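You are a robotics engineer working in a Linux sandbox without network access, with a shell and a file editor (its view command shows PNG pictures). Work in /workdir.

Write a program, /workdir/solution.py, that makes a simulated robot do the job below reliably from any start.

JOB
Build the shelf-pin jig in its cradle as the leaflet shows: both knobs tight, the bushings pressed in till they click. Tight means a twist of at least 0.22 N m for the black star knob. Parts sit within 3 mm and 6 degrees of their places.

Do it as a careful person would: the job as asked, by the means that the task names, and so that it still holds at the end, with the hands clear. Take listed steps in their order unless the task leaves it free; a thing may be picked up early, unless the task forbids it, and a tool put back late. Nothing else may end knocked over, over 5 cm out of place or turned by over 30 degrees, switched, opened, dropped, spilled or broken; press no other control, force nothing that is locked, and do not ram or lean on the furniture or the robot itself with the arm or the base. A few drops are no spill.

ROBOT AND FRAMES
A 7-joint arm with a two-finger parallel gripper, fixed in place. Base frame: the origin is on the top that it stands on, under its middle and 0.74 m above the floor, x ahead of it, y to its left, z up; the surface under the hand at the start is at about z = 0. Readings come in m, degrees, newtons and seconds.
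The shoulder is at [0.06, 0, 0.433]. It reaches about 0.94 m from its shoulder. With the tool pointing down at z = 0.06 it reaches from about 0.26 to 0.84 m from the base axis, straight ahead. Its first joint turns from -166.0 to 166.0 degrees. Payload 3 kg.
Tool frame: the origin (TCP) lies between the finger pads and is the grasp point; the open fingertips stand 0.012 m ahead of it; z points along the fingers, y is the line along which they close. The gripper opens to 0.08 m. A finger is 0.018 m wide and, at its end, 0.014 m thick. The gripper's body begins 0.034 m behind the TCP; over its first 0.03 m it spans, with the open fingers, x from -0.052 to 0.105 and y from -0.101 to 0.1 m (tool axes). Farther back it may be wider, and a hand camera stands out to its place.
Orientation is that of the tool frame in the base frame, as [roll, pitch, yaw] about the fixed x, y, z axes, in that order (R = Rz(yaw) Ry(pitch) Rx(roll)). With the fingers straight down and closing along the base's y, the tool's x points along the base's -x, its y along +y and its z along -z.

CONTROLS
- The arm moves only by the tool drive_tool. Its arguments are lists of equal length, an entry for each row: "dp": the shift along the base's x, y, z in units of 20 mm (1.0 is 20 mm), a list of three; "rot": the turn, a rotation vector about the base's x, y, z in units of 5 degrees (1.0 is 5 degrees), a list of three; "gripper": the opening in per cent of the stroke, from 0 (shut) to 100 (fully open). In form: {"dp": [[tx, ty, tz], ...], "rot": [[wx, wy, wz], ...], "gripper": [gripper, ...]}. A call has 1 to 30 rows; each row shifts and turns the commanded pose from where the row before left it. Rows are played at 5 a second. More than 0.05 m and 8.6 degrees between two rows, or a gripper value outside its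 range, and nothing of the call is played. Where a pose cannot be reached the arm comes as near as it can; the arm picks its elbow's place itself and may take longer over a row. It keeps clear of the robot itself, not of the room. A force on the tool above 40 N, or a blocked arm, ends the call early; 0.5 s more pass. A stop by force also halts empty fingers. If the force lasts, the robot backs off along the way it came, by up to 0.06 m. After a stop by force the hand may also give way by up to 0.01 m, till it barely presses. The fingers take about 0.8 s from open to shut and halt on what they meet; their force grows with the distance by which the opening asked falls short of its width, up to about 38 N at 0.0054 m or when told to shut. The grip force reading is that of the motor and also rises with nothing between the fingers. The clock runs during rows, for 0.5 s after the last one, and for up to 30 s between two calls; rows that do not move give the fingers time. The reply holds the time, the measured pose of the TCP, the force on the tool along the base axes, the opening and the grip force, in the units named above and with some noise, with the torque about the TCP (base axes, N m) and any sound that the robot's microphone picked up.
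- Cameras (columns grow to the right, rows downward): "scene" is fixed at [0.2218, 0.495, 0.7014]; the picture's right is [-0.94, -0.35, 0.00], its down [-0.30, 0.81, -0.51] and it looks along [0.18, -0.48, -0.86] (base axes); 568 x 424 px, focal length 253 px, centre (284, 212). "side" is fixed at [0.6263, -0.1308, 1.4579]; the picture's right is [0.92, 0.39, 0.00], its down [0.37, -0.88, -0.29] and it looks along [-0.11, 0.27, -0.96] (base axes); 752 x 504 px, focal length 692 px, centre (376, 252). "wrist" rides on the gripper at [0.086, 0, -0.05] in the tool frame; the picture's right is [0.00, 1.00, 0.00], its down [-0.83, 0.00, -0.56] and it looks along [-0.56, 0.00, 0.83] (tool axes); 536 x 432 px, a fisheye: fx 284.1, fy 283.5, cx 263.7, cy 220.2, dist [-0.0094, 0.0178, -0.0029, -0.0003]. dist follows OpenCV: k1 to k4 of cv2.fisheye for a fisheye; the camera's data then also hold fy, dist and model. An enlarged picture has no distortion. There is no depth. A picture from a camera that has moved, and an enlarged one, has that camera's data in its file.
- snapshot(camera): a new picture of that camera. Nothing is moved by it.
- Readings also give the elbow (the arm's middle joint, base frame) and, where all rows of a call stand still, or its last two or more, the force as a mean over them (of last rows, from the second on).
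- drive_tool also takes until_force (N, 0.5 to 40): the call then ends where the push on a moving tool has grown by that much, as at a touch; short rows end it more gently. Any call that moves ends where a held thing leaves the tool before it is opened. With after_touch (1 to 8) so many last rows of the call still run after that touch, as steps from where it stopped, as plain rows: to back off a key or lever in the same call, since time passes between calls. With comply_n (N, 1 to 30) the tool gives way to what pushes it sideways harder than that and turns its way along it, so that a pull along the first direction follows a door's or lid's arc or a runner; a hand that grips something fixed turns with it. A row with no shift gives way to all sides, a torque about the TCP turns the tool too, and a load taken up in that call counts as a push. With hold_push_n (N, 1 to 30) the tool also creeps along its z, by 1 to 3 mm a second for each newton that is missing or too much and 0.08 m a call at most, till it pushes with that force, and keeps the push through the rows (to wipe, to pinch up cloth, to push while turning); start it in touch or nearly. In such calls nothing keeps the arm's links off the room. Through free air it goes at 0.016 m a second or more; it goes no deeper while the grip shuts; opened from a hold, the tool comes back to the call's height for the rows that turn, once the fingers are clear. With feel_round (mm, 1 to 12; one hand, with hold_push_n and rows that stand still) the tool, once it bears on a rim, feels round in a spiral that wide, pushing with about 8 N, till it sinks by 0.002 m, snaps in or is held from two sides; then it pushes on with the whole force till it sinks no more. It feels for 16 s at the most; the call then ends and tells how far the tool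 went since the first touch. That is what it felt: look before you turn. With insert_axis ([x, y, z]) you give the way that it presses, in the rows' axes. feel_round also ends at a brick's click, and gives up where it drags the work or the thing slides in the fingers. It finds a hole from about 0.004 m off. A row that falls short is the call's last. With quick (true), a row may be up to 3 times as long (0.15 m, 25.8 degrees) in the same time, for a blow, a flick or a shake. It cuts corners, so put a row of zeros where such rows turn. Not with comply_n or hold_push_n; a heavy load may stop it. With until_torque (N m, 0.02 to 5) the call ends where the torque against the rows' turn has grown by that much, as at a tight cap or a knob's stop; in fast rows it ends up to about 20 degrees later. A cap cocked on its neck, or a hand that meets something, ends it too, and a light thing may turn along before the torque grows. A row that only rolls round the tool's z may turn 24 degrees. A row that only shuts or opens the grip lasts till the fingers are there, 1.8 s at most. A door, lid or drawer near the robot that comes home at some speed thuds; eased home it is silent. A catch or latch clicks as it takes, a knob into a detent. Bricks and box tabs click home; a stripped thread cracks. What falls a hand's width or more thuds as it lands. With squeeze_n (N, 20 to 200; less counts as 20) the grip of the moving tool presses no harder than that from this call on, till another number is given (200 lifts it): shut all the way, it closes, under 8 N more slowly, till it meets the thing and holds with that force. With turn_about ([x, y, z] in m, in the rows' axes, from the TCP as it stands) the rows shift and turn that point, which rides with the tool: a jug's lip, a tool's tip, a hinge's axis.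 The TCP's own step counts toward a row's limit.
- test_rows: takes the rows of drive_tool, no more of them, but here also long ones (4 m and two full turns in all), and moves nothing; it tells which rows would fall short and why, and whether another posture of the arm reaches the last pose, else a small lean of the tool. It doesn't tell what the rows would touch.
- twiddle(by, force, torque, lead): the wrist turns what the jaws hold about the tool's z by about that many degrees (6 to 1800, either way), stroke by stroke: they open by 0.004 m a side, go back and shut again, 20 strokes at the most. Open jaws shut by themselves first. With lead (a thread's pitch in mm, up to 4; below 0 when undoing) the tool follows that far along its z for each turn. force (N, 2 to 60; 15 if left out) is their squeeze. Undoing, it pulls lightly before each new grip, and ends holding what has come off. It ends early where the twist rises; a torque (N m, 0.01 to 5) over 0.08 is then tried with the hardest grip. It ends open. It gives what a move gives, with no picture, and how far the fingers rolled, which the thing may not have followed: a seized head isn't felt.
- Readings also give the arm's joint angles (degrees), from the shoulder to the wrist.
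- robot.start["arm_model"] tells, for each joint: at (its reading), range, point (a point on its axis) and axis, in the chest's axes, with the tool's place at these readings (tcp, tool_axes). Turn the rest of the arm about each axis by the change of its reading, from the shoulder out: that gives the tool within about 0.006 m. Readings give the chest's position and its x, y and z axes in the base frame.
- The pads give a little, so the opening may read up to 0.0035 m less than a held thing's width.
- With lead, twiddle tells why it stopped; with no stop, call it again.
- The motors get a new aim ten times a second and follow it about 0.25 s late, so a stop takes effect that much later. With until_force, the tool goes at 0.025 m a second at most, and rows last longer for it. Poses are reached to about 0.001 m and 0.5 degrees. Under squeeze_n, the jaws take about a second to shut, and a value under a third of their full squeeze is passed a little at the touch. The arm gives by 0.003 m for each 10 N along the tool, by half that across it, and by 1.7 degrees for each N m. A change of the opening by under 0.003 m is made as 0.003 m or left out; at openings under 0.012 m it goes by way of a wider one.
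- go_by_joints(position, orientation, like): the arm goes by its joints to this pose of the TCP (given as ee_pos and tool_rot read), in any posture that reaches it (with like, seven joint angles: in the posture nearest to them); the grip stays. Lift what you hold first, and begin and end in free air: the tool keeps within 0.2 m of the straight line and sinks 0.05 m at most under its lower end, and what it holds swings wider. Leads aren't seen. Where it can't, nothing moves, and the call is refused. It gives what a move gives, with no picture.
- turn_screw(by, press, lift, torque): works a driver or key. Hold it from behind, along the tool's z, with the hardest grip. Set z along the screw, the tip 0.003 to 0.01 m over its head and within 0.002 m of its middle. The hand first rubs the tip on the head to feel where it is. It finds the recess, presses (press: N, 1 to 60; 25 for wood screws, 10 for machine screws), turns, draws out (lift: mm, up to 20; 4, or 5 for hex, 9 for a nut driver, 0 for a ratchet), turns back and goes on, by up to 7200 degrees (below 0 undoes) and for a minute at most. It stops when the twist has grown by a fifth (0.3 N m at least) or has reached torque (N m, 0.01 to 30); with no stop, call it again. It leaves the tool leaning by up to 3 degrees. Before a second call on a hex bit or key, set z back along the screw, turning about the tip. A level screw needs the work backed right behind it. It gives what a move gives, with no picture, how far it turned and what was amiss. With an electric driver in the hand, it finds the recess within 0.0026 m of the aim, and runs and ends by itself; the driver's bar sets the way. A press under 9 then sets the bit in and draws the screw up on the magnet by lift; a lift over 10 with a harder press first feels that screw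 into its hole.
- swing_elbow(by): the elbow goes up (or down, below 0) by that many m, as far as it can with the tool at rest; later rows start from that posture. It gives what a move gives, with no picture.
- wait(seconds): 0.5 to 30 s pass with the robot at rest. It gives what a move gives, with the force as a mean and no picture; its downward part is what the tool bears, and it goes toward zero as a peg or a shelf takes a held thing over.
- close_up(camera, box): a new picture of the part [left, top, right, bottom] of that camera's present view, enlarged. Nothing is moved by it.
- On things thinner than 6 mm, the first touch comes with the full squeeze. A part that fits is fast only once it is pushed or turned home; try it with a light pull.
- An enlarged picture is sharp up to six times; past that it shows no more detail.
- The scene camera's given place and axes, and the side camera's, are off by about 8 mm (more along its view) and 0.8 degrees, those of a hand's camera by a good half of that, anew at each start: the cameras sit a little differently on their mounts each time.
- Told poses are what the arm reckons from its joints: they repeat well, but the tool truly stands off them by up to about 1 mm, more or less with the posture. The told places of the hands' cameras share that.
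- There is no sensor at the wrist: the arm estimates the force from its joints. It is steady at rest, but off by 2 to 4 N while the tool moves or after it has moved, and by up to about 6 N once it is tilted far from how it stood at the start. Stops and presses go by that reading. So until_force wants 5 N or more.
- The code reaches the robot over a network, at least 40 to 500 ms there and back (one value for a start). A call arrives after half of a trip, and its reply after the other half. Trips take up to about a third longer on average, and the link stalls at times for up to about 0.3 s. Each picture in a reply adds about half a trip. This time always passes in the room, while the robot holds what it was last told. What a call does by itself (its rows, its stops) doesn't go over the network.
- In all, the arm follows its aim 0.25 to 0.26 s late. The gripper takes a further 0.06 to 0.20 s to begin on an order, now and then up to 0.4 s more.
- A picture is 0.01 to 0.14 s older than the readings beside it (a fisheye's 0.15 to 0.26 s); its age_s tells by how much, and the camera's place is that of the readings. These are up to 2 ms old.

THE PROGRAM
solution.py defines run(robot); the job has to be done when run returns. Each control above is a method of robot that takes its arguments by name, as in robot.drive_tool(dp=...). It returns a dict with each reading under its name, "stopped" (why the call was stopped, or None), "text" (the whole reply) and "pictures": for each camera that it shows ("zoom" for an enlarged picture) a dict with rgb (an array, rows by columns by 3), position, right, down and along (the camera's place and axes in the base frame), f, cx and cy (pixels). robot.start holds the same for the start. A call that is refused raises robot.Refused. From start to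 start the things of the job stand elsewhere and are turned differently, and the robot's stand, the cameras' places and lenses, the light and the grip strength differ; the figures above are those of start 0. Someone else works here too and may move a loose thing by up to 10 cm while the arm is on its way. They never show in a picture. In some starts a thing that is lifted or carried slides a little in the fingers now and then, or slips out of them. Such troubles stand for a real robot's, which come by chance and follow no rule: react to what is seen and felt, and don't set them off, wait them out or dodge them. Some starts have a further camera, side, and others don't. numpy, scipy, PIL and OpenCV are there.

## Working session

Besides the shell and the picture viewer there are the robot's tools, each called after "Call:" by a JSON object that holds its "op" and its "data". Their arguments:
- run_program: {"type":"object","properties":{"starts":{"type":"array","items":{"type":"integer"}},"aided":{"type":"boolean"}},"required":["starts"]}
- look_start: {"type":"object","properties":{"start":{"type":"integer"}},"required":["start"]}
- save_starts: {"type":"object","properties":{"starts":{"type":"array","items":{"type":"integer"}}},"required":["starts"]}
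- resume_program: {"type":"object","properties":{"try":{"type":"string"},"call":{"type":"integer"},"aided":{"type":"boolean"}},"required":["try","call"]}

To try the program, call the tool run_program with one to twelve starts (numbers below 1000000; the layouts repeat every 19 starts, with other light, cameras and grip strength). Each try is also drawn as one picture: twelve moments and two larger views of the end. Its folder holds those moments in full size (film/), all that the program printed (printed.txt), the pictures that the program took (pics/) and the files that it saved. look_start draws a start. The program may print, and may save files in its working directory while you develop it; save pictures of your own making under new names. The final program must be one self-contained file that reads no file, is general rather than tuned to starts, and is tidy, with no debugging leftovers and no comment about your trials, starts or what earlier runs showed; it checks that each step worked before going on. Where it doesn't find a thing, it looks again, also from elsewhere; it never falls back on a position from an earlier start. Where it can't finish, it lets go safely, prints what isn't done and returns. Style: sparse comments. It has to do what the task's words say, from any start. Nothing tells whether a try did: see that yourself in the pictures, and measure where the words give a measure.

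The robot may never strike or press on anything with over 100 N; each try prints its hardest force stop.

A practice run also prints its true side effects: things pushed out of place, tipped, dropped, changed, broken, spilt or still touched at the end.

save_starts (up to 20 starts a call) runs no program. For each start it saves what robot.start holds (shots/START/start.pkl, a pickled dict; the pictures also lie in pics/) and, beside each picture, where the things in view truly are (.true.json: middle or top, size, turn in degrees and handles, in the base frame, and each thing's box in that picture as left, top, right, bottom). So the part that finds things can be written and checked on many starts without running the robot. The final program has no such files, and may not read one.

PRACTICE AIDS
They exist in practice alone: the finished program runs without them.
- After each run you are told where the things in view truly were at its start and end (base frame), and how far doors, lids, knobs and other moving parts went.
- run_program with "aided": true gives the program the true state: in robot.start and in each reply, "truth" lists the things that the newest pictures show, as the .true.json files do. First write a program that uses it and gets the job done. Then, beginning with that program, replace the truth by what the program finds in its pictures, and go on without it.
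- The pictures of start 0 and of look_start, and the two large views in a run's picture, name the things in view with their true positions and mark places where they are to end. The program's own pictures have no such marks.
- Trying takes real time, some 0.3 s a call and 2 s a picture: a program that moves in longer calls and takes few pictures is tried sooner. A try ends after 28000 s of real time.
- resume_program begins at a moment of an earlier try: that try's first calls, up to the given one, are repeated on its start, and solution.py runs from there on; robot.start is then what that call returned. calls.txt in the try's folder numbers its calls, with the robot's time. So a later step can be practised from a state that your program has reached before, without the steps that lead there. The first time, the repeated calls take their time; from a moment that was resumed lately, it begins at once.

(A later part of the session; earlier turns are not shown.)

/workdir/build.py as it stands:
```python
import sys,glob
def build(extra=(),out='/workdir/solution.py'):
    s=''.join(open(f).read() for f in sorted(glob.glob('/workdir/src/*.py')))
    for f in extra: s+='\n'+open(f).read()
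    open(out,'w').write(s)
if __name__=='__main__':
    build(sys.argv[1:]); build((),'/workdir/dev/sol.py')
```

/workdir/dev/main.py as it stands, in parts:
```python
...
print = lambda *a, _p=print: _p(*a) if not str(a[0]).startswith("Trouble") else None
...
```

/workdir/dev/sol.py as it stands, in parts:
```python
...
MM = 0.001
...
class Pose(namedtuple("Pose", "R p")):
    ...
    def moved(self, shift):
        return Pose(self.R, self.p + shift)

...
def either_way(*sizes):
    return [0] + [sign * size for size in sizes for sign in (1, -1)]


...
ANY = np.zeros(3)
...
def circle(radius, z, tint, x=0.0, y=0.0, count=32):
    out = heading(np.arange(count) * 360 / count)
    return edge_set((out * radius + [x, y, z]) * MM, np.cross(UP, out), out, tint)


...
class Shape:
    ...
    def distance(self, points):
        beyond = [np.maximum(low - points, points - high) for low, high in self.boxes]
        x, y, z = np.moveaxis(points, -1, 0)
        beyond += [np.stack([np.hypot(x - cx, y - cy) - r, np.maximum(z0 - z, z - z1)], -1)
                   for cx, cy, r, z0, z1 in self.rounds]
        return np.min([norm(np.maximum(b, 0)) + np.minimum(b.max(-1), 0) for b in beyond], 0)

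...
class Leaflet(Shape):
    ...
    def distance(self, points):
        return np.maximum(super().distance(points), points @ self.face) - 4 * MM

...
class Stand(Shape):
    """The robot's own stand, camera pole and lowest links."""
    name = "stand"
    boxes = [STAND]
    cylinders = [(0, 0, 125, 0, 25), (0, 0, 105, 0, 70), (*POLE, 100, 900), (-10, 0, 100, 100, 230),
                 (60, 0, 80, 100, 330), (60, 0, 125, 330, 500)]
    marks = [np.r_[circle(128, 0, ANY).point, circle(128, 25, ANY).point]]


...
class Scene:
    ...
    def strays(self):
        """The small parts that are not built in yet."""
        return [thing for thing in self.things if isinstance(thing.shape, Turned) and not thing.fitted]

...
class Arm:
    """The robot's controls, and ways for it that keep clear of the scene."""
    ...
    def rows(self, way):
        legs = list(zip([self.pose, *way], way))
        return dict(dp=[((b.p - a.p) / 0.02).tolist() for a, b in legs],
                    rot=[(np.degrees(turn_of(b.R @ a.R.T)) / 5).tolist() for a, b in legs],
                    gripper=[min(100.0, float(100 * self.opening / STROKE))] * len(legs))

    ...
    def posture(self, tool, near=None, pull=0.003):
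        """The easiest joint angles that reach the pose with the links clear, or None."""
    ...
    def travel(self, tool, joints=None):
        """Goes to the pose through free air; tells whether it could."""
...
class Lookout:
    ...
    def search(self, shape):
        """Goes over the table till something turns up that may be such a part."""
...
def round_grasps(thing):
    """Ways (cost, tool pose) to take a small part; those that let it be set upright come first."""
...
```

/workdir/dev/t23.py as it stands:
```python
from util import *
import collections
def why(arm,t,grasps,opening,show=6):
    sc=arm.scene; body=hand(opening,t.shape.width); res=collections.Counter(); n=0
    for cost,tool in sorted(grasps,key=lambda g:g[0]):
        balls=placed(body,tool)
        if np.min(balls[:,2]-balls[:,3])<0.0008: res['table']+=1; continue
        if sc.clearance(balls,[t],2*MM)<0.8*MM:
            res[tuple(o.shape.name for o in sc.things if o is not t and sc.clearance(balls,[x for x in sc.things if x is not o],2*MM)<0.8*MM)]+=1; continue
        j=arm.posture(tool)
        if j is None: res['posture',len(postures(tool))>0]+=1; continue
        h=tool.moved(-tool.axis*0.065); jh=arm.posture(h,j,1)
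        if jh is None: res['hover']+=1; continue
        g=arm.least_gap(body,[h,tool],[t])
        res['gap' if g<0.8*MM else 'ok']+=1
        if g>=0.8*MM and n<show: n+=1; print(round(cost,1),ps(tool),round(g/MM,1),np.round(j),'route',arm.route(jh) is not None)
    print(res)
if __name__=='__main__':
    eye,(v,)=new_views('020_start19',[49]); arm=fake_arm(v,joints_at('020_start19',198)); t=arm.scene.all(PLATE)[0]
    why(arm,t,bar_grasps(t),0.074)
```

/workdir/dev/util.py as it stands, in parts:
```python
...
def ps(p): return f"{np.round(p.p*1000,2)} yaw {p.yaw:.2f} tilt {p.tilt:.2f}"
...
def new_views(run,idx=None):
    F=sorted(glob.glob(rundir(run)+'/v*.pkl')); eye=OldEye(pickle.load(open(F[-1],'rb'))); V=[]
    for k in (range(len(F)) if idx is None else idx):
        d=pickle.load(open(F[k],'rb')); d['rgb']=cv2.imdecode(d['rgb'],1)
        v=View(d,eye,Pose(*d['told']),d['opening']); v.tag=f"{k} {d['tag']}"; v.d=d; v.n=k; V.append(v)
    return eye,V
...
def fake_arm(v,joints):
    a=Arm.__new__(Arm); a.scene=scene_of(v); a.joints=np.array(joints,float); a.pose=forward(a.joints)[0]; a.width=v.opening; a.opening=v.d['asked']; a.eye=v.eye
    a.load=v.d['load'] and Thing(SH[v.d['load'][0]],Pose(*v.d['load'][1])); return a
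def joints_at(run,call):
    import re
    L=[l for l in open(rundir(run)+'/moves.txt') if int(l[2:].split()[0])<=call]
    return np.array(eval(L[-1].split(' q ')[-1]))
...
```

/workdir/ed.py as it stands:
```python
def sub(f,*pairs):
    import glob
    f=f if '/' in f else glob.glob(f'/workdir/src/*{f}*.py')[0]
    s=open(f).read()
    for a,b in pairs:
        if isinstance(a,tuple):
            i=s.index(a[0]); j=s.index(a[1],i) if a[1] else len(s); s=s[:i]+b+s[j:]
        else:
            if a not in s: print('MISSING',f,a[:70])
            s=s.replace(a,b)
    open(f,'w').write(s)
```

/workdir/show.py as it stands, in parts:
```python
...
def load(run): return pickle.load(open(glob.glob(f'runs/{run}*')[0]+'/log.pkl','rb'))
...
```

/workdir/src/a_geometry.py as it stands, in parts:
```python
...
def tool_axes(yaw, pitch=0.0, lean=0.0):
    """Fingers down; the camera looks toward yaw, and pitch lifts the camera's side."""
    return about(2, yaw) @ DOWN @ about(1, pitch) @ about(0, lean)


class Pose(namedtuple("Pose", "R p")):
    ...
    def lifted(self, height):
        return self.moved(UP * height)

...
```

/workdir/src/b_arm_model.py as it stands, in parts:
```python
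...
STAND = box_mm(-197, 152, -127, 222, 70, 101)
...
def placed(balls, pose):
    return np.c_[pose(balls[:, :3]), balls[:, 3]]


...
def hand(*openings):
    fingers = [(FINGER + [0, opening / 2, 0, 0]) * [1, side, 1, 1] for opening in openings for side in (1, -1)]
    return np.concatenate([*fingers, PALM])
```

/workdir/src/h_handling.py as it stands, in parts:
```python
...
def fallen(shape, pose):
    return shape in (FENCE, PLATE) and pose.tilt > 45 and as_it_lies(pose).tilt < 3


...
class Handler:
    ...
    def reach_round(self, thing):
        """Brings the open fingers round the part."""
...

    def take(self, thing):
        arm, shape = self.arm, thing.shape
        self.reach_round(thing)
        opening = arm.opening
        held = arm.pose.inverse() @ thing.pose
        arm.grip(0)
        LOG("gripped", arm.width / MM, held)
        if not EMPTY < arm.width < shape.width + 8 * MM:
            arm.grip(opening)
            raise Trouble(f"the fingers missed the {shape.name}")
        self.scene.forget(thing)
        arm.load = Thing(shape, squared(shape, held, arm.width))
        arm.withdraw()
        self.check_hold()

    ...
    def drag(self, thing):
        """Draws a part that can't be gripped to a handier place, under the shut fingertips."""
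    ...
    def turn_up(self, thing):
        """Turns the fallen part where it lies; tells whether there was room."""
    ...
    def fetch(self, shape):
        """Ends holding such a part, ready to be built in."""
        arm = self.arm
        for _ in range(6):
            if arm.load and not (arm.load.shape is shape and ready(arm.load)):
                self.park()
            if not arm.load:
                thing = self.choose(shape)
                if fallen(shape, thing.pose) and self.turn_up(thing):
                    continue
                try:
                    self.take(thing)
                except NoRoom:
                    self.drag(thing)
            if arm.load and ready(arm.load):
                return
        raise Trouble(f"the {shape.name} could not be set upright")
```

View /workdir/runs/025_start13/film/09_1618s.png

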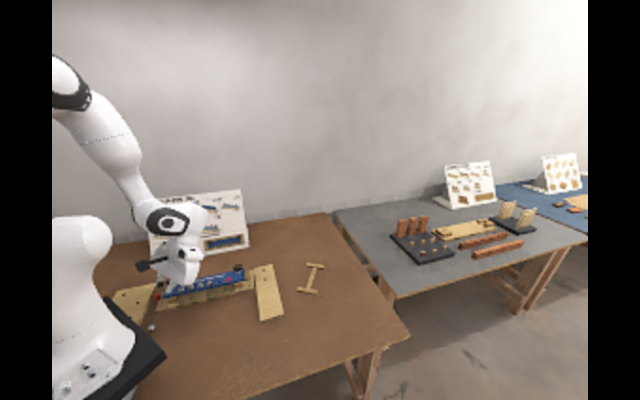

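```bash
cd /workdir; grep "fall short" runs/025_start13/log.txt | sed 's/.*short by//' | cut -c1-8 | sort | uniq -c; awk '{n=substr($1,3)+0} n>=814' runs/025_start13/moves.txt | grep go_by | sed 's/F \[[^]]*\]//; s/T \[[^]]*\]//' | awk 'NR%9==0' | cut -c1-170 | head -20; cd dev; cat > t24.py <<'E'
from t23 import *
eye,(v,)=new_views('025_start13',[186]); arm=fake_arm(v,joints_at('025_start13',812)); t=[t for t in arm.scene.strays() if t.pose.p[0]<0.2 and abs(t.pose.p[1])<0.1][0]
print(ps(t.pose))
arm.opening=0.032
G=[g for g in round_grasps(t)]
for pitch in (0,12,22,28,32,40,47):
    print(pitch); why(arm,t,[g for g in G if abs(180-g[1].tilt-pitch)<1 and g[0]<20][::7],0.032,2)
E
python3 t24.py
```

```text
      1  0.013 m
     10  0.015 m
     24  0.016 m
      4  0.017 m
     19  0.018 m
     14  0.019 m
     29  0.02 m 
      7  0.021 m
      5  0.022 m
      2  0.023 m
      1  0.024 m
      4  0.026 m
[c846 1505s] go_by_joints  [224.1  58.8  75.6]  w 32   rot [179.8, -40.2, -168.3]  q [57.9, 31.2, -27.6, 159.8, 40.4, 40.6, -24.9]
[c871 1542s] go_by_joints  [380.4 140.3 300.4]  w 0   rot [-179.8, 0.1, 30.3]  q [17.0, -22.0, 7.4, 163.4, 4.8, 38.6, -190.2]
[c893 1584s] go_by_joints  [223.7  57.8  71.9]  w 32   rot [-179.8, -40.1, -169.6]  q [54.1, 31.1, -24.8, 159.8, 39.4, 39.2, -23.5]
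[c930 1632s] go_by_joints  [316.5  84.4 140.4]  w 0   rot [179.9, 0.0, -169.6]  q [69.2, 12.3, -31.1, 167.9, 76.4, 6.6, -48.0]
[c946 1668s] go_by_joints  [ 338.9 -110.6  200.1]  w 32   rot [179.9, -0.1, -60.0]  q [90.4, 52.4, -89.1, 166.4, 80.4, 53.3, -192.6]
[c976 1710s] go_by_joints  [224.2  57.7  72.1]  w 32   rot [-179.8, -40.1, -169.7]  q [53.9, 31.0, -24.7, 159.8, 39.1, 39.1, -23.3]
[c1004 1750s] go_by_joints  [408.  166.4 245.3]  w 0   rot [-174.2, 17.3, -85.4]  q [8.0, -7.3, 20.2, 161.6, 52.2, 20.1, -114.0]
[c1023 1790s] go_by_joints  [224.5  44.1  73.5]  w 32   rot [180.0, -39.9, 173.5]  q [37.5, 28.7, -18.8, 161.1, 41.6, 38.0, -19.3]
[c1059 1836s] go_by_joints  [227.3  51.6  73.1]  w 32   rot [-179.7, -40.1, -177.7]  q [47.7, 30.2, -23.4, 159.8, 40.6, 39.7, -21.5]
[c1075 1865s] go_by_joints  [245.3 -73.3 189.5]  w 0   rot [-179.9, 23.3, -60.1]  q [86.0, 79.7, -86.7, 170.9, 82.1, 100.6, -204.6]
[c1106 1917s] go_by_joints  [224.5  50.6  72.4]  w 32   rot [179.8, -40.1, -178.3]  q [50.4, 31.2, -25.3, 159.9, 44.2, 40.6, -24.0]
[c1137 1960s] go_by_joints  [372.3 107.8 171.2]  w 0   rot [166.9, 3.4, 149.9]  q [9.3, 7.9, 22.5, 159.6, 99.6, 0.3, -38.5]
[c1153 1998s] go_by_joints  [223.7  58.2  73.8]  w 32   rot [-179.6, -39.9, -168.9]  q [59.9, 32.1, -28.6, 159.7, 42.4, 40.8, -25.8]
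[c1189 2043s] go_by_joints  [226.6  43.8  73.6]  w 32   rot [179.9, -40.1, 173.7]  q [40.5, 29.4, -21.4, 160.4, 43.3, 39.5, -20.7]
[c1208 2076s] go_by_joints  [ 339.5 -109.9  200.9]  w 0   rot [-180.0, 0.0, -60.1]  q [90.6, 52.3, -89.5, 166.4, 80.2, 53.5, -192.4]
[c1236 2124s] go_by_joints  [227.   43.   72.1]  w 32   rot [180.0, -39.8, 172.9]  q [40.6, 29.8, -21.5, 160.3, 44.4, 39.4, -21.1]
[c1267 2167s] go_by_joints  [214.   68.2 137.4]  w 0   rot [179.9, 13.3, 30.0]  q [5.9, 22.9, 28.8, 157.3, 147.2, -18.7, 36.6]
[c1283 2202s] go_by_joints  [226.7  51.3  70.7]  w 32   rot [-180.0, -40.2, -177.7]  q [50.3, 31.6, -25.2, 159.3, 43.5, 40.7, -23.7]
[c1319 2251s] go_by_joints  [226.6  43.3  73.9]  w 32   rot [-179.7, -40.1, 173.0]  q [46.8, 30.9, -26.1, 159.9, 47.3, 42.0, -23.0]
[c1341 2286s] go_by_joints  [240.7  55.6 128.4]  w 0   rot [-178.2, 39.1, -19.4]  q [48.8, 15.6, -36.3, 165.1, 42.1, 46.6, -190.7]
[176.08  49.15  15.  ] yaw 0.00 tilt 0.00
0
Counter({('stand',): 206})
12
Counter({('stand',): 389, ('stand', 'guide plate'): 19, ('stand', 'guide plate', 'knob'): 3, ('stand', 'guide plate', 'bushing'): 1})
22
Counter({('stand',): 328, ('stand', 'guide plate'): 55, ('stand', 'cradle', 'guide plate'): 12, ('stand', 'cradle', 'guide plate', 'bushing'): 9, ('stand', 'index pin'): 4, ('stand', 'guide plate', 'bushing'): 3, ('stand', 'cradle', 'fence', 'guide plate'): 1})
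28
Counter({('stand',): 118, ('stand', 'guide plate'): 23, ('stand', 'bushing holder', 'guide plate'): 14, ('stand', 'bushing holder'): 13, ('stand', 'cradle', 'guide plate', 'bushing'): 9, ('stand', 'cradle', 'fence', 'guide plate'): 9, ('stand', 'index pin'): 6, ('stand', 'cradle', 'guide plate'): 5, ('stand', 'cradle', 'index pin'): 3, ('stand', 'guide plate', 'bushing'): 3, ('guide plate',): 2, ('stand', 'bushing holder', 'index pin'): 1})
32
Counter({('stand',): 166, ('stand', 'guide plate'): 38, ('stand', 'cradle', 'guide plate'): 2})
40
6.6 [179.57  48.6   24.21] yaw 171.00 tilt 140.00 1.2 [ 39.  42. -12. 159.  65.  34. -34.] route True
8.0 [181.63  50.96  25.28] yaw -162.00 tilt 140.00 1.0 [ 63.  44. -20. 158.  60.  35. -40.] route True
Counter({('stand',): 168, ('stand', 'guide plate'): 31, ('stand', 'cradle', 'guide plate'): 12, 'ok': 9, ('stand', 'cradle', 'guide plate', 'knob'): 5, ('stand', 'bushing'): 4, ('guide plate', 'knob'): 2, ('stand', 'cradle', 'guide plate', 'bushing'): 2, ('stand', 'guide plate', 'knob'): 2, ('stand', 'guide plate', 'bushing'): 2, ('knob',): 1, ('stand', 'cradle'): 1, ('guide plate',): 1})
47
7.3 [180.11  49.15  23.75] yaw 180.00 tilt 133.00 1.3 [ 31.  42.  -8. 157.  42.  35. -22.] route True
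8.9 [180.06  48.52  30.75] yaw 171.00 tilt 133.00 1.6 [ 32.  41. -11. 157.  50.  38. -25.] route True
Counter({('stand',): 118, ('stand', 'cradle', 'guide plate', 'knob'): 13, ('stand', 'cradle', 'guide plate'): 9, 'ok': 8, ('stand', 'cradle', 'guide plate', 'bushing'): 7, ('stand', 'cradle', 'bushing holder', 'guide plate', 'knob'): 7, ('guide plate', 'knob'): 7, ('stand', 'bushing holder', 'guide plate'): 7, ('stand', 'guide plate'): 6, ('stand', 'bushing holder'): 6, 'gap': 6, ('stand', 'cradle', 'bushing holder', 'guide plate'): 5, ('stand', 'guide plate', 'knob'): 4, ('stand', 'knob', 'bushing'): 3, ('knob',): 2, ('stand', 'bushing holder', 'guide plate', 'knob'): 2, ('stand', 'bushing'): 2, ('stand', 'guide plate', 'bushing'): 2, ('cradle', 'guide plate', 'knob'): 2, ('stand', 'guide plate', 'knob', 'bushing'): 2, ('cradle', 'guide plate'): 1, ('cradle',): 1, ('stand', 'cradle', 'bushing holder', 'guide plate', 'knob', 'bushing'): 1, ('stand', 'cradle', 'knob'): 1, ('index pin', 'guide plate', 'knob'): 1})
```

```bash
cd /workdir/dev; cat > t24.py <<'E'
from t23 import *
import re
eye,(v,)=new_views('025_start13',[190]); arm=fake_arm(v,joints_at('025_start13',812)); sc=arm.scene
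t=[t for t in arm.scene.strays() if t.pose.p[0]<0.2 and abs(t.pose.p[1])<0.1][0]
for o in sc.things: print(o.shape.name, ps(o.pose), end=' | ')
print()
M={int(l[2:].split()[0]):l for l in open('../runs/025_start13/moves.txt')}
n=0
for l in open('../runs/025_start13/log.txt'):
    if 'fall short' in l:
        n+=1
        if n%9: continue
        c=int(l[2:].split()[0]); short=float(re.search(r'short by ([\d.]+)',l)[1]); m=M[max(k for k in M if k<=c)]
        p=np.array(re.search(r'\[([-\d. ]+)\] F',m)[1].split(),float)*MM; rot=eval(re.search(r'rot (\[[^]]*\])',m)[1])
        h=Pose(Rotation.from_euler('xyz',rot,degrees=True).as_matrix(),p); stop=h.moved(h.axis*(0.065-short)); b=placed(hand(0.032),stop)
        d=sc.stand.shape.distance(b[:,:3])-b[:,3]; k=d.argmin()
        print(short, rot, np.round(stop.p/MM), 'gap',round(d[k]/MM,1), np.round(hand(0.032)[k]/MM))
E
python3 t24.py; cd ..; python3 - <<'E'
import json,glob
for f in sorted(glob.glob('/workdir/shots/13/pics/*.true.json'))[:2]:
    d=json.load(open(f)); 
    for t in (d if isinstance(d,list) else d.get('things',d)):
        if 'bushing' in str(t)[:60]: print(f[-16:],str(t)[:150])
E
```

```text
stand [0. 0. 0.] yaw 0.00 tilt 0.00 | leaflet [486.05 248.76   0.  ] yaw -42.76 tilt 0.00 | cradle [373.86  33.73   0.08] yaw -42.82 tilt 0.00 | walls [0. 0. 0.] yaw -42.82 tilt 0.00 | bushing holder [176.14 216.55   0.  ] yaw 47.20 tilt 0.00 | knob holder [ 484.18 -170.21    0.  ] yaw 49.64 tilt 0.00 | plate rest [ 626.63 -287.5     0.  ] yaw 17.33 tilt 0.00 | index pin [242.39 154.74  15.  ] yaw 0.00 tilt 0.00 | fence [385.41  47.19  25.08] yaw -42.81 tilt 0.00 | knob [ 826.98 -427.02   15.  ] yaw 0.00 tilt 0.00 | guide plate [373.23  34.6   44.08] yaw -42.69 tilt 0.00 | washer [298.31 127.5   54.17] yaw -147.81 tilt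 0.03 | washer [472.28 -32.91  53.49] yaw -132.81 tilt 0.06 | knob [298.65 126.7   67.94] yaw 3.97 tilt 0.23 | knob [471.97 -32.86  67.71] yaw -4.81 tilt 0.14 | bushing [302.83  76.61  50.24] yaw 17.32 tilt 0.24 | bushing [326.06  55.44  50.21] yaw -132.68 tilt 0.25 | bushing [349.82  33.08  50.77] yaw -57.68 tilt 0.09 | bushing [373.06  11.05  50.15] yaw 122.33 tilt 0.26 | bushing [177.9   49.26  11.14] yaw 119.74 tilt 0.16 | 
0.019 [179.8, -40.2, -168.3] [195.  53.  40.] gap 15.2 [ 96. -13. -43.   3.]
0.02 [-179.7, -39.9, -178.6] [196.  50.  38.] gap 14.3 [ 96. -13. -43.   3.]
0.02 [179.7, -40.0, 172.7] [195.  47.  41.] gap 13.8 [ 96. -13. -43.   3.]
0.02 [179.7, -40.1, -178.2] [196.  50.  40.] gap 14.4 [ 96. -13. -43.   3.]
0.016 [179.6, -39.9, -168.2] [193.  53.  34.] gap 12.4 [ 96. -13. -43.   3.]
0.023 [-179.7, -40.2, 172.5] [197.  47.  43.] gap 16.2 [ 96. -13. -43.   3.]
0.021 [179.9, -40.3, 173.6] [196.  47.  40.] gap 14.6 [ 96. -13. -43.   3.]
0.02 [179.9, -40.1, -177.3] [196.  49.  40.] gap 14.2 [ 96. -13. -43.   3.]
0.026 [179.7, -40.1, 173.2] [197.  46.  44.] gap 15.1 [ 96. -13. -43.   3.]
0.026 [180.0, -40.1, 164.3] [197.  44.  48.] gap 16.3 [ 96. -13. -43.   3.]
0.018 [-179.9, -40.0, -169.2] [195.  52.  37.] gap 14.5 [ 96. -13. -43.   3.]
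0.026 [-179.8, -39.9, 173.1] [197.  47.  46.] gap 15.4 [ 96. -13. -43.   3.]
0.016 [-179.7, -39.9, 173.3] [194.  52.  36.] gap 14.6 [ 96. -13. -43.   3.]
_scene.true.json {'name': 'steel drill bushing', 'centre': [0.242, -0.108, 0.011], 'size': [0.02, 0.02, 0.022], 'yaw': 60.0, 'tilt': 0, 'foot_top_z': [0.0, 0.022], 'bo
_scene.true.json {'name': 'steel drill bushing', 'centre': [0.255, 0.347, 0.011], 'size': [0.02, 0.02, 0.022], 'yaw': 50.0, 'tilt': 0, 'foot_top_z': [0.0, 0.022], 'box
_scene.true.json {'name': 'steel drill bushing', 'centre': [0.292, 0.199, 0.011], 'size': [0.02, 0.02, 0.022], 'yaw': 97.0, 'tilt': 0, 'foot_top_z': [0.0, 0.022], 'box
_scene.true.json {'name': 'steel drill bushing', 'centre': [0.177, 0.049, 0.011], 'size': [0.02, 0.02, 0.022], 'yaw': -130.0, 'tilt': 0, 'foot_top_z': [0.0, 0.022], 'b
_scene.true.json {'name': 'steel drill bushing', 'centre': [0.33, 0.167, 0.009], 'size': [0.02, 0.02, 0.022], 'yaw': 168.0, 'tilt': 69, 'foot_top_z': [-0.005, 0.023], 
_scene.true.json {'name': 'bushing holder', 'centre': [0.175, 0.217, 0.009], 'size': [0.13, 0.18, 0.018], 'yaw': -43.0, 'tilt': 0, 'foot_top_z': [0.0, 0.018], 'box': [
0_side.true.json {'name': 'steel drill bushing', 'centre': [0.242, -0.108, 0.011], 'size': [0.02, 0.02, 0.022], 'yaw': 60.0, 'tilt': 0, 'foot_top_z': [0.0, 0.022], 'bo
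0_side.true.json {'name': 'steel drill bushing', 'centre': [0.255, 0.347, 0.011], 'size': [0.02, 0.02, 0.022], 'yaw': 50.0, 'tilt': 0, 'foot_top_z': [0.0, 0.022], 'box
0_side.true.json {'name': 'steel drill bushing', 'centre': [0.292, 0.199, 0.011], 'size': [0.02, 0.02, 0.022], 'yaw': 97.0, 'tilt': 0, 'foot_top_z': [0.0, 0.022], 'box
0_side.true.json {'name': 'steel drill bushing', 'centre': [0.177, 0.049, 0.011], 'size': [0.02, 0.02, 0.022], 'yaw': -130.0, 'tilt': 0, 'foot_top_z': [0.0, 0.022], 'b
0_side.true.json {'name': 'steel drill bushing', 'centre': [0.33, 0.167, 0.009], 'size': [0.02, 0.02, 0.022], 'yaw': 168.0, 'tilt': 69, 'foot_top_z': [-0.005, 0.023], 
0_side.true.json {'name': 'bushing holder', 'centre': [0.175, 0.217, 0.009], 'size': [0.13, 0.18, 0.018], 'yaw': -43.0, 'tilt': 0, 'foot_top_z': [0.0, 0.018], 'box': [
```

```bash
cd /workdir; sed -n 1,75p src/d_shapes.py; grep -n "stand\b\|Stand\|STAND" src/*.py | cut -c1-170
```

```text
# ---------------------------------------------------------------- the things' shapes (mm)

class Shape:
    """The solid as boxes and upright cylinders (x, y, radius, z0, z1), and the edges to look for.

    marks are its pieces that could be taken for a small part, and lies the turns that leave its
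    footprint much the same. A loose part is held at grip_height, which then is grip_depth ahead of the TCP."""
    name = ""
    boxes = ()
    cylinders = ()
    fixed_edges = None
    marks = None
    lies = [np.eye(3)]

    def __init__(self):
        self.rounds = np.reshape(self.cylinders, (-1, 5)) * MM
        hulls = [*self.boxes, *([[x - r, y - r, z0], [x + r, y + r, z1]] for x, y, r, z0, z1 in self.rounds)]
        self.bounds = np.array([np.min(hulls, (0, 1)), np.max(hulls, (0, 1))])
        rims = [circle(r, z, ANY, x, y, 16).point for x, y, r, *ends in self.cylinders for z in ends]
        self.points = np.concatenate([skin(box, 12)[:, :3] for box in self.boxes] + rims)
        self.marks = [self.points] if self.marks is None else self.marks
        self.balls = np.c_[self.points, np.zeros(len(self.points))]

    def edges(self, camera):
        return self.fixed_edges

    def distance(self, points):
        beyond = [np.maximum(low - points, points - high) for low, high in self.boxes]
        x, y, z = np.moveaxis(points, -1, 0)
        beyond += [np.stack([np.hypot(x - cx, y - cy) - r, np.maximum(z0 - z, z - z1)], -1)
                   for cx, cy, r, z0, z1 in self.rounds]
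        return np.min([norm(np.maximum(b, 0)) + np.minimum(b.max(-1), 0) for b in beyond], 0)

    def contains(self, points, margin=0.0):
        inside = np.zeros(points.shape[:-1], bool)
        for box in self.boxes:
            inside |= in_box(points, box, margin)
        x, y, z = np.moveaxis(points, -1, 0)
        for cx, cy, radius, z0, z1 in self.rounds:
            inside |= (np.hypot(x - cx, y - cy) < radius + margin) & (z > z0 - margin) & (z < z1 + margin)
        return inside

    def hides(self, points, camera):
        steps = SIGHT_STEPS.reshape((-1,) + (1,) * points.ndim)
        return self.contains(points + steps * unit(camera - points), -0.3 * MM).any(0)

    def visible(self, camera):
        edges = self.edges(camera)
        return select(edges, ~self.hides(edges.point, camera))


SIGHT_STEPS = np.geomspace(0.8, 45, 14) * MM


class Cradle(Shape):
    name = "cradle"
    boxes = [box_mm(-170, 170, -50, 50, 0, 12)] + [
        box_mm(s * x0, s * x1, *rest) for s in (-1, 1) for x0, x1, *rest in
        [(102.2, 132.2, -34.7, -8.7, 12, 38), (110, 158.3, -4.2, 7.3, 12, 23.3),
         (110, 158.3, 30.4, 41.9, 12, 23.3), (140.5, 158.3, -4.2, 41.9, 12, 23.3)]]
    screws = [circle(3.7, 12.2, BLUISH, x, -36, 20) for x in (-155, 0, 155)]
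    marks = [screw.point for screw in screws]
    lies = [about(2, yaw) for yaw in (0, 180)]
    fixed_edges = join(
        [rectangle(-170, 170, -50, 50, 12, BRIGHT)]
        + screws
        + [rectangle(x - 15, x + 15, -34.7, -8.7, 37.8, BRIGHT) for x in (-117.2, 117.2)])


class Board(Shape):
    marks = ()

    def __init__(self, name, x, y, z):
        self.name, self.boxes = name, [box_mm(-x / 2, x / 2, -y / 2, y / 2, 0, z)]
        self.fixed_edges = rectangle(-x / 2, x / 2, -y / 2, y / 2, z, BRIGHT, 6)
src/b_arm_model.py:8:STAND = box_mm(-197, 152, -127, 222, 70, 101)
src/c_vision.py:79:        """Which points lie in the picture, not behind the hand or the robot's stand."""
src/c_vision.py:94:        for z in STAND[0][2], STAND[1][2]:
src/c_vision.py:96:            ok &= ~((share < 1) & in_box(origin + (points - origin) * share[..., None], STAND, 5 * MM))
src/e_scene.py:3:class Stand(Shape):
src/e_scene.py:4:    """The robot's own stand, camera pole and lowest links."""
src/e_scene.py:5:    name = "stand"
src/e_scene.py:6:    boxes = [STAND]
src/e_scene.py:13:    """Whatever may stand behind the table, at its ends, or well in front of it."""
src/e_scene.py:47:        self.stand, self.walls = Thing(Stand(), level(0, 0, 0)), None
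src/e_scene.py:48:        self.things = [self.stand]
src/f_arm.py:117:        return min(self.scene.room(links[:4], [self.scene.stand]), self.scene.room(links[4:]),
src/g_survey.py:97:        spots = spots[~in_box(spots + UP * 0.07, STAND)]
src/h_handling.py:80:    """Ways for the tool that stand the upturned plate on end and lay it down on its other face.
```

```bash
cd /workdir; python3 - <<'E'
from ed import sub
sub('e_scene',('''    """The robot's own stand, camera pole and lowest links."""
    name = "stand"
    boxes = [STAND]
''','''    """The robot's own stand, with the gap that the arm keeps from it, its camera pole and lowest links."""
    name = "stand"
    boxes = [STAND]
'''),('''circle(128, 25, ANY).point]]
''','''circle(128, 25, ANY).point]]
    gap = 15 * MM

    def __init__(self):
        super().__init__()
        self.bounds += [[-self.gap], [self.gap]]

    def distance(self, points):
        return super().distance(points) - self.gap
'''))
sub('h_handling',('(*either_way(12, 22), -28, 32, 40, 47)','(*either_way(12, 22), -28, 32, 40, 47, 54, 61)'))
E
cd dev; cat > t24.py <<'E'
from t23 import *
import time
eye,(v,)=new_views('025_start13',[190]); arm=fake_arm(v,joints_at('025_start13',812)); sc=arm.scene
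t=[t for t in arm.scene.strays() if t.pose.p[0]<0.2 and abs(t.pose.p[1])<0.1][0]
G=[g for g in round_grasps(t)]; print(len(G))
import t23,builtins
t23.print=lambda *a: builtins.print(*[({k:n for k,n in x.items() if not (isinstance(k,tuple) and 'stand' in k)} if isinstance(x,dict) else x) for x in a])
for built in (1,0):
  if not built: sc.things=[o for o in sc.things if not o.fitted]
  for pitch in (47,54,61):
    print(built,pitch); why(arm,t,[g for g in G if abs(180-g[1].tilt-pitch)<1][::3],0.032,2)
E
python3 t24.py
```

```text
12360
1 47
{('cradle', 'guide plate', 'knob', 'bushing'): 1, 'gap': 2, ('index pin', 'guide plate', 'knob'): 2, ('guide plate', 'knob'): 2, ('cradle', 'guide plate', 'bushing'): 1}
1 54
{('cradle', 'guide plate', 'knob', 'bushing', 'bushing'): 8, ('guide plate', 'knob', 'bushing', 'bushing'): 7, ('index pin', 'guide plate', 'knob', 'bushing', 'bushing'): 5, ('cradle', 'fence', 'guide plate', 'washer', 'knob'): 4, ('fence', 'guide plate', 'washer', 'knob'): 3, 'table': 40, ('cradle', 'guide plate', 'knob', 'bushing'): 2, ('knob', 'bushing', 'bushing'): 2, ('index pin', 'guide plate', 'knob', 'bushing'): 1, ('guide plate', 'knob'): 3, ('cradle', 'index pin', 'guide plate', 'knob', 'bushing', 'bushing'): 2, ('guide plate', 'knob', 'bushing'): 1, ('guide plate', 'washer', 'knob'): 1, ('cradle', 'knob', 'bushing'): 1}
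1 61
{'table': 440}
0 47
8.2 [185.78  49.62  21.4 ] yaw -177.26 tilt 133.00 1.1 [ 29.  42.  -6. 156.  36.  33. -19.] route True
8.2 [185.51  47.17  21.4 ] yaw 164.74 tilt 133.00 1.5 [ 21.  42.  -6. 156.  48.  35. -22.] route True
{('cradle',): 2, 'ok': 4, ('index pin',): 2}
0 54
9.9 [184.36  49.56  24.34] yaw -177.26 tilt 126.00 1.5 [ 17.  43.  -1. 153.  18.  39.  -7.] route True
10.2 [182.6   49.47  23.77] yaw -177.26 tilt 126.00 2.2 [ 17.  43.  -1. 153.  18.  38.  -7.] route True
{('cradle',): 15, 'gap': 7, ('index pin',): 6, 'ok': 10, 'table': 40, ('cradle', 'index pin'): 2}
0 61
{'table': 440}
```

```bash
cd /workdir; cat dev/main.py | head -20; grep -n "def tool_axes" -A4 src/a_geometry.py; cat > dev/x_probe.py <<'E'

import re
def run(robot):
    scene=Scene(); arm=Arm(robot,scene); sh=scene.stand.shape
    for name,yaw,pitch,p,d in [("bump/box",0,0,(0.3,0.15,0.025),(-1,0,0)),("bump/box",0,0,(0.3,-0.1,0.025),(-1,0,0)),("bump/box",0,-25,(0.3,0.15,0.025),(-1,0,0)),("bump/box",0,-25,(0.3,0.0,0.025),(-1,0,0)),
        ("bump/box",0,-25,(0.3,-0.1,0.025),(-1,0,0)),("cam/box",180,12,(0.35,0.15,0.025),(-1,0,0)),("cam/box",180,25,(0.35,0.15,0.02),(-1,0,0)),("cam",180,40,(0.35,0.15,0.02),(-1,0,0)),
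        ("cam",180,40,(0.35,0.0,0.02),(-1,0,0)),("cam",180,40,(0.35,-0.06,0.02),(-1,0,0)),("cam",180,54,(0.35,0.05,0.025),(-1,0,0)),("cam",180,54,(0.35,0.0,0.025),(-1,0,0)),("cam",180,54,(0.35,0.15,0.025),(-1,0,0)),
        ("side",90,0,(0.38,0.15,0.02),(-1,0,0)),("side",-90,0,(0.38,-0.1,0.02),(-1,0,0)),
        ("right",-90,0,(0.1,-0.3,0.025),(0,1,0)),("right",-90,-25,(0.1,-0.3,0.025),(0,1,0)),("left",90,0,(0.1,0.38,0.025),(0,-1,0)),("left",90,-25,(0.1,0.38,0.025),(0,-1,0))]:
        a=Pose(tool_axes(yaw,pitch),np.array(p)); b=a.moved(np.array(d)*0.22); up=a.lifted(0.2)
        arm.travel(up.lifted(0.12).moved(-0.05*np.array(d)),arm.posture(up.lifted(0.12).moved(-0.05*np.array(d)),arm.posture(a.moved(np.array(d)*0.08)),1))
        text=robot.test_rows(**arm.rows([a,b]))["text"]
        m=re.search(r'row 2: ([^;]*); short by ([\d.]+) m and ([\d.]+)',text)
        if not m or 'row 1' in text: print(name,yaw,pitch,p,text[:130]); continue
        stop=b.moved(-np.array(d)*float(m[2])); B=placed(hand(0.08),stop)
        g=[]
        for part in [dict(boxes=sh.boxes)]+[dict(cylinders=[c]) for c in sh.cylinders]:
            S=type('S',(Shape,),part)(); g.append(round((S.distance(B[:,:3])-B[:,3]).min()/MM))
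        print(name,yaw,pitch,np.round(stop.p/MM),m[1][-14:],m[3],g)
E
python3 build.py dev/log.py dev/x_probe.py
```

```text
_run = run
print = lambda *a, _p=print: _p(*a) if not str(a[0]).startswith("Trouble") else None
def run(robot):
    try: _run(Spy(robot))
    except Exception: LOG(_tb.format_exc()); print('EXC')
74:def tool_axes(yaw, pitch=0.0, lean=0.0):
75-    """Fingers down; the camera looks toward yaw, and pitch lifts the camera's side."""
76-    return about(2, yaw) @ DOWN @ about(1, pitch) @ about(0, lean)
77-
78-
```

Call:
{"op": "run_program", "data": {"starts": [13]}}

```text
start 13: the program ran to its end; ended at 113 s after 70 calls; force stops 0; side effects: none; picture: runs/026_start13/film.png
truly, at the start (base frame, m): studded maple fence middle [0.451, 0.112, 0.027], turned 143.0 degrees; blue guide plate middle [0.627, -0.288, 0.018], turned 17.0 degrees; red index pin middle [0.247, 0.153, 0.018], turned 59.0 degrees; white nylon washer middle [0.513, -0.136, 0.029], turned -40.0 degrees; white nylon washer middle [0.549, -0.094, 0.029], turned -40.0 degrees; steel drill bushing middle [0.242, -0.108, 0.011], turned 60.0 degrees; steel drill bushing middle [0.255, 0.347, 0.011], turned 50.0 degrees; steel drill bushing middle [0.292, 0.199, 0.011], turned 97.0 degrees; steel drill bushing middle [0.177, 0.049, 0.011], turned -130.0 degrees; steel drill bushing middle [0.33, 0.167, 0.009], turned 168.0 degrees; black star knob middle [0.36, -0.076, 0.011], turned -165.0 degrees; black star knob middle [0.269, 0.022, 0.011], turned -153.0 degrees; jig leaflet middle [0.552, 0.31, 0.133], turned -42.0 degrees; knob holder middle [0.484, -0.171, 0.017], turned -40.0 degrees; bushing holder middle [0.175, 0.217, 0.009], turned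 -43.0 degrees
truly, at the end (base frame, m): studded maple fence middle [0.451, 0.112, 0.027], turned 143.0 degrees; blue guide plate middle [0.627, -0.288, 0.018], turned 17.0 degrees; red index pin middle [0.247, 0.153, 0.018], turned 59.0 degrees; white nylon washer middle [0.513, -0.136, 0.029], turned -40.0 degrees; white nylon washer middle [0.549, -0.094, 0.029], turned -40.0 degrees; steel drill bushing middle [0.242, -0.108, 0.011], turned 60.0 degrees; steel drill bushing middle [0.255, 0.347, 0.011], turned 50.0 degrees; steel drill bushing middle [0.292, 0.199, 0.011], turned 97.0 degrees; steel drill bushing middle [0.177, 0.049, 0.011], turned -130.0 degrees; steel drill bushing middle [0.33, 0.167, 0.009], turned 168.0 degrees; black star knob middle [0.36, -0.076, 0.011], turned -165.0 degrees; black star knob middle [0.269, 0.022, 0.011], turned -153.0 degrees; bushing holder middle [0.175, 0.217, 0.009], turned -43.0 degrees
bump/box 0 0 [258. 150.  25.] e robot's body 0.0 [-6, 94, 96, 266, 107, 81, 84]
bump/box 0 0 [ 257. -100.   25.] e robot's body 0.0 [-7, 69, 66, 365, 78, 42, 62]
bump/box 0 -25 [251. 150.  25.] e robot's body 0.0 [9, 59, 78, 215, 62, 37, 50]
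bump/box 0 -25 (0.3, 0.0, 0.025) would fall short: row 1, 2 (row 1: the arm would meet the robot's body; short by 0.169 m and 0.0 degrees; no clear posture reaches
bump/box 0 -25 [ 249. -100.   25.] e robot's body 0.0 [7, 25, 43, 319, 30, -4, 37]
cam/box 180 12 [217. 150.  25.] e robot's body 0.0 [-4, 74, 84, 231, 75, 43, 40]
cam/box 180 25 [233. 150.  20.] e robot's body 0.0 [-7, 78, 78, 197, 49, 28, 50]
cam 180 40 [295. 150.  20.] e robot's body 0.0 [5, 109, 98, 209, 57, 33, 82]
cam 180 40 (0.35, 0.0, 0.02) would fall short: row 1, 2 (row 1: the arm would meet the robot's body; short by 0.211 m and 0.0 degrees; no clear posture reaches
cam 180 40 (0.35, -0.06, 0.02) would fall short: row 1, 2 (row 1: joint 5 at its end (1 is at the shoulder); short by 0.086 m and 0.0 degrees; no clear posture r
cam 180 54 (0.35, 0.05, 0.025) would fall short: row 1, 2 (row 1: the arm would meet the robot's body; short by 0.224 m and 8.0 degrees; no clear posture reaches
cam 180 54 (0.35, 0.0, 0.025) would fall short: row 1, 2 (row 1: the arm would meet the robot's body; short by 0.196 m and 7.0 degrees; no clear posture reaches
cam 180 54 (0.35, 0.15, 0.025) would fall short: row 1, 2 (row 1: the arm would meet the robot's body; short by 0.273 m and 9.0 degrees; no clear posture reaches
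side 90 0 [258. 150.  20.] e robot's body 0.0 [1, 81, 95, 273, 108, 79, 87]
side -90 0 [ 248. -100.   20.] e robot's body 0.0 [-9, 48, 59, 359, 73, 35, 59]
right -90 0 [ 100. -241.   25.] e robot's body 0.0 [2, 59, 53, 355, 62, 53, 81]
right -90 -25 [ 100. -262.   25.]  the shoulder) 0.0 [22, 35, 54, 332, 38, 30, 46]
left 90 0 [100. 326.  25.] e robot's body 0.0 [-8, 123, 127, 159, 135, 136, 157]
left 90 -25 [100. 325.  25.] e robot's body 0.0 [10, 90, 109, 137, 93, 91, 84]
```

```bash
cd /workdir; python3 - <<'E'
from ed import sub
sub('e_scene',('''    """The robot's own stand, with the gap that the arm keeps from it, its camera pole and lowest links."""
''','''    """The robot's own stand, camera pole and lowest links."""
'''),('''    gap = 15 * MM

    def __init__(self):
        super().__init__()
        self.bounds += [[-self.gap], [self.gap]]

    def distance(self, points):
        return super().distance(points) - self.gap
''',''),('(60, 0, 80, 100, 330)','(60, 0, 95, 100, 330)'))
sub('h_handling',('32, 40, 47, 54, 61)','32, 40, 47, 54)'),
(('    def take(self, thing):','        opening = arm.opening\n'),'''    def take(self, thing):
        """Picks the part up; where the hand has no room, it only draws it to a better place."""
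        arm, shape = self.arm, thing.shape
        try:
            self.reach_round(thing)
        except NoRoom:
            self.drag(thing)
            return
'''),
('''                if fallen(shape, thing.pose) and self.turn_up(thing):
                    continue
                try:
                    self.take(thing)
                except NoRoom:
                    self.drag(thing)
''','''                if not (fallen(shape, thing.pose) and self.turn_up(thing)):
                    self.take(thing)
'''))
E
grep -n "def take" -A14 src/h_handling.py; cat ed.py; cat src/g_survey.py
```

```text
152:    def take(self, thing):
153-        """Picks the part up; where the hand has no room, it only draws it to a better place."""
154-        arm, shape = self.arm, thing.shape
155-        try:
156-            self.reach_round(thing)
157-        except NoRoom:
158-            self.drag(thing)
159-            return
160-        opening = arm.opening
161-        held = arm.pose.inverse() @ thing.pose
162-        arm.grip(0)
163-        LOG("gripped", arm.width / MM, held)
164-        if not EMPTY < arm.width < shape.width + 8 * MM:
165-            arm.grip(opening)
166-            raise Trouble(f"the fingers missed the {shape.name}")
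def sub(f,*pairs):
    import glob
    f=f if '/' in f else glob.glob(f'/workdir/src/*{f}*.py')[0]
    s=open(f).read()
    for a,b in pairs:
        if isinstance(a,tuple):
            i=s.index(a[0]); j=s.index(a[1],i) if a[1] else len(s); s=s[:i]+b+s[j:]
        else:
            if a not in s: print('MISSING',f,a[:70])
            s=s.replace(a,b)
    open(f,'w').write(s)
# ---------------------------------------------------------------- looking

def settle(thing, views):
    """How exactly the fence or the plate lies, whichever side is up."""
    shape, pose = thing.shape, thing.pose

    def best_near(starts, reaches, slack):
        return best_of(fit(shape, start, views, reaches, slack, view_slack=0.4 * MM) for start in starts)

    flat = Pose(swing(pose.axis, UP) @ pose.R if pose.tilt < 30 else about(2, pose.yaw), pose.p)
    starts = [flat.lifted(rise * MM).turned(about(0, roll) @ lie)
              for rise, roll in ((0, 0), (12, 0), (5, 16), (5, -16)) for lie in shape.lies]
    pose = best_near([pose, *starts], [14, 7, 4, 2], [20, 20, 10, 8, 4, 4]).pose
    starts = [pose.turned(lie) for lie in shape.lies]
    return best_near(starts, [5, 3, 2, 1.5, 1], [4, 4, 4, 5, 5, 2])


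class Lookout:
    """Finds the things and keeps the scene up to date."""
    HIGH = 0.42

    def __init__(self, arm):
        self.arm, self.scene = arm, arm.scene
        self.cradle = None

    def survey(self):
        views = self.look_round()
        self.find_table(views)
        views += self.calibrate()
        views += self.cover(self.spots(0.13), views)
        self.map_things(views)

    def map_things(self, views):
        leaflet = self.scene.all(LEAFLET)[0]
        leaflet.pose = fit(LEAFLET, leaflet.pose, nearest(views, leaflet.pose.p), [14, 6, 3], [15, 15, 0, 0, 0, 3]).pose
        self.find_table(views)
        chart = Chart(self.scene, views, self.cradle.pose.p, 15 * MM)
        chart.blank(self.cradle)
        for shape in (BUSHING_HOLDER, KNOB_HOLDER, FENCE, PLATE, REST):
            found = chart.find(shape)
            LOG(shape.name, found)
            if found.score > (0.25 if shape is REST else 0.4):
                chart.blank(self.scene.add(shape, found.pose))
        for view in views:
            self.notice(view)
        LOG("noticed", self.scene.strays())

    def find_table(self, views):
        frame, top = Chart(self.scene, views, self.cradle.pose.p, 0, 0.95).table(self.cradle.pose)
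        self.scene.forget(self.scene.walls)
        self.scene.walls = self.scene.add(Walls(top), frame)
        LOG("table", frame.yaw, (top - frame.local(self.cradle.pose.p))[:, :2].T.ravel())

    def look_round(self):
        """Turns the camera round from high up, till the leaflet and the cradle are seen."""
        arm, views = self.arm, []
        arm.opening = STROKE
        arm.move(arm.pose.lifted(self.HIGH - arm.pose.p[2]))
        for place in (arm.pose.p, *(0.45 * heading(np.array([0, 50, -50])) + UP * self.HIGH)):
            for yaw in bearing(place - SHOULDER) + np.array([-85, 5, 95, 185]):
                if arm.travel(Pose(tool_axes(yaw), place)):
                    arm.stay()
                    views.append(arm.snapshot())
            arm.eye.gain = table_gain(views)
            found = Chart(self.scene, views, place, 0).find(LEAFLET)
            LOG("leaflet", found)
            if found.score > 0.55:
                leaflet = self.scene.add(LEAFLET, found.pose)
                found = Chart(self.scene, views, place, 12 * MM, 0.6).find(CRADLE)
                LOG("cradle", found)
                if found.score > 0.5:
                    self.cradle = self.scene.add(CRADLE, found.pose)
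                    return views
                self.scene.forget(leaflet)
        raise Trouble("the cradle and its leaflet were not found")

    def calibrate(self):
        """Views of the cradle from all sides give its place and the camera's error."""
        arm, cradle, wide, close = self.arm, self.cradle, [], []
        for yaw, x in zip(bearing(cradle.pose.p - SHOULDER) + np.array([185, 95, 5, -85]), (0.08, -0.08) * 2):
            if any(arm.look_at(cradle.pose([x, 0, 0]), distance, [yaw], (32, 20, 8, -5)) for distance in (0.27, 0.38)):
                wide.append(arm.snapshot())
                close.append(arm.close_up(cradle.pose(CRADLE.points), 5 * MM))
        for reaches in ([10, 5, 3], [2, 1.5, 1]):
            found = fit(CRADLE, cradle.pose, close, reaches, [20, 20, 0.4, 0, 0, 3], [8, 8, 8, 1, 1, 1], 0.3 * MM)
            cradle.pose = found.pose
            LOG("calibration", found, len(close), arm.eye.error[:3] / MM, np.degrees(arm.eye.error[3:]))
        if len(close) < 3 or found.score < 0.5:
            raise Trouble("the hand camera could not be checked against the cradle")
        return wide

    def spots(self, margin):
        """A grid of places on the table that are open to view."""
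        x, y = np.meshgrid(np.arange(-0.4, 1.1, 0.04), np.arange(-1.1, 1.1, 0.04))
        spots = np.c_[x.ravel(), y.ravel(), np.full(x.size, 15 * MM)]
        spots = spots[self.scene.on_table(spots, margin) & (norm(spots - SHOULDER) < REACH)]
        spots = spots[~in_box(spots + UP * 0.07, STAND)]
        return spots[~in_box(self.scene.all(LEAFLET)[0].pose.local(spots), LEAFLET.bounds, 10 * MM)]

    def cover(self, spots, views=()):
        """Yields views of the spots that the given views leave unseen."""
        views = list(views)
        while True:
            for view in views:
                sight = view.camera.p - spots
                spots = spots[~(self.scene.shows(view, spots) & (norm(sight) < 0.53) & (angle(sight, UP) < 48))]
            crowd = norm(spots[:, None] - spots) < 0.2
            if crowd.sum(1).max(initial=0) < 3:
                return
            group = spots[crowd[(np.minimum(crowd.sum(1), 20) - 30 * norm(spots - self.arm.pose.p)).argmax()]]
            middle = group[norm(group - group.mean(0)).argmin()]
            spots = spots[norm(spots - middle) > 0.06]
            views = [self.arm.snapshot()] if self.arm.look_at(middle, 0.37) else []
            yield from views

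    def notice(self, view):
        """Notes the small parts that the view shows, and drops those no longer there."""
        scene, camera = self.scene, view.camera.p

        def plain(point, ignore=()):
            around = point + 16 * MM * heading(np.arange(0, 360, 90))
            return (norm(camera - point) < 0.56 and angle(camera - point, UP) < 52 and scene.shows(view, around).all()
                    and not scene.hides(camera, point[None] + UP * 4 * MM, ignore)[0])

        strays = scene.strays()
        known = [thing for thing in scene.things if thing not in strays] + self.arm.carried()
        seen = blobs(scene, view, camera, min(0.45, 1.6 * camera[2]), known)
        for thing in strays:
            if (not self.arm.load and not scene.on_plate(thing) and plain(thing.pose.p + UP * 5 * MM, strays)
                    and all(norm((blob.points - thing.pose.p)[:, :2]).min() > 11 * MM for blob in seen)):
                LOG("gone", thing)
                scene.forget(thing)
        for blob in seen:
            match = min(scene.strays(), key=lambda thing: norm((thing.pose.p - blob.point)[:2]), default=None)
            if match and norm((match.pose.p - blob.point)[:2]) < match.shape.width / 2 + 13 * MM:
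                if match.guesses:
                    match.guesses.append(blob.shapes[0])
            elif norm(camera - blob.point) < 0.6 and angle(camera - blob.point, UP) < 57:
                scene.add(blob.shapes[0], level(*blob.point[:2], 15 * MM), blob.shapes[:1])

    def viewpoints(self, point, distance, count=2):
        """Yields a wide view from each of a few sides of the point."""
        yaws = np.arange(0, 360, 30)
        for _ in range(count):
            if not any(self.arm.look_at(point, distance * further, yaws, (30, 18, 42, 5, 52)) for further in (1, 1.5, 2)):
                return
            yield self.arm.snapshot()
            yaws = yaws[angle(heading(yaws), -self.arm.pose.R[:, 0] * [1, 1, 0]) > 70]

    def inspect(self, point):
        """Finds out exactly which small parts lie round the point, and how; returns the views."""
        scene, views, point = self.scene, [], np.r_[point[:2], max(point[2], 15 * MM)]
        for wide in self.viewpoints(point, 0.2):
            self.notice(wide)
            views.append(self.arm.close_up(point, 75 * MM))
        for thing in scene.strays():
            if norm((thing.pose.p - point)[:2]) < 55 * MM:
                scene.forget(thing)
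        if views:
            make_out(scene, views, point)
        return views

    def locate(self, shape):
        """The fence or the plate, wherever it has got to, and close views of it."""
        scene = self.scene
        for attempt in range(4):
            if not scene.all(shape):
                self.search(shape)
            thing, wide, close = scene.all(shape)[0], [], []
            for view in self.viewpoints(thing.pose.p, 0.3):
                wide.append(view)
                close.append(self.arm.close_up(thing.pose(shape.points), 20 * MM))
            found = settle(thing, close)
            LOG("located", shape, found)
            if found.score > 0.5:
                thing.pose, thing.guesses = found.pose, ()
                for view in wide:
                    self.notice(view)
                return thing, close
            scene.forget(thing)
            self.pick_out(shape, wide, thing.pose.p)
        raise Trouble(f"the {shape.name} was not found")

    def pick_out(self, shape, views, centre):
        """Looks for the fence or the plate in wide views."""
        if views:
            chart = Chart(self.scene, views, centre, 15 * MM, 0.4)
            for thing in self.scene.things:
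                if isinstance(thing.shape, (Cradle, Board, Rest)):
                    chart.blank(thing)
            found = chart.find(shape)
            LOG("picked out", shape, found)
            if found.score > 0.42:
                self.scene.add(shape, found.pose)

    def candidates(self, shape):
        return [thing for thing in self.scene.things if thing.chance(shape) and not thing.fitted]

    def search(self, shape):
        """Goes over the table till something turns up that may be such a part."""
        for view in self.cover(self.spots(0.02)):
            if isinstance(shape, Turned):
                self.notice(view)
            else:
                self.pick_out(shape, [view], view.camera.p)
            if self.candidates(shape):
                return
        for x in (-0.11, 0, 0.11) if isinstance(shape, Turned) else ():
            self.inspect(self.cradle.pose([x, 0, 0.04]))
        if not self.candidates(shape):
            raise Trouble(f"no {shape.name} was found")
```

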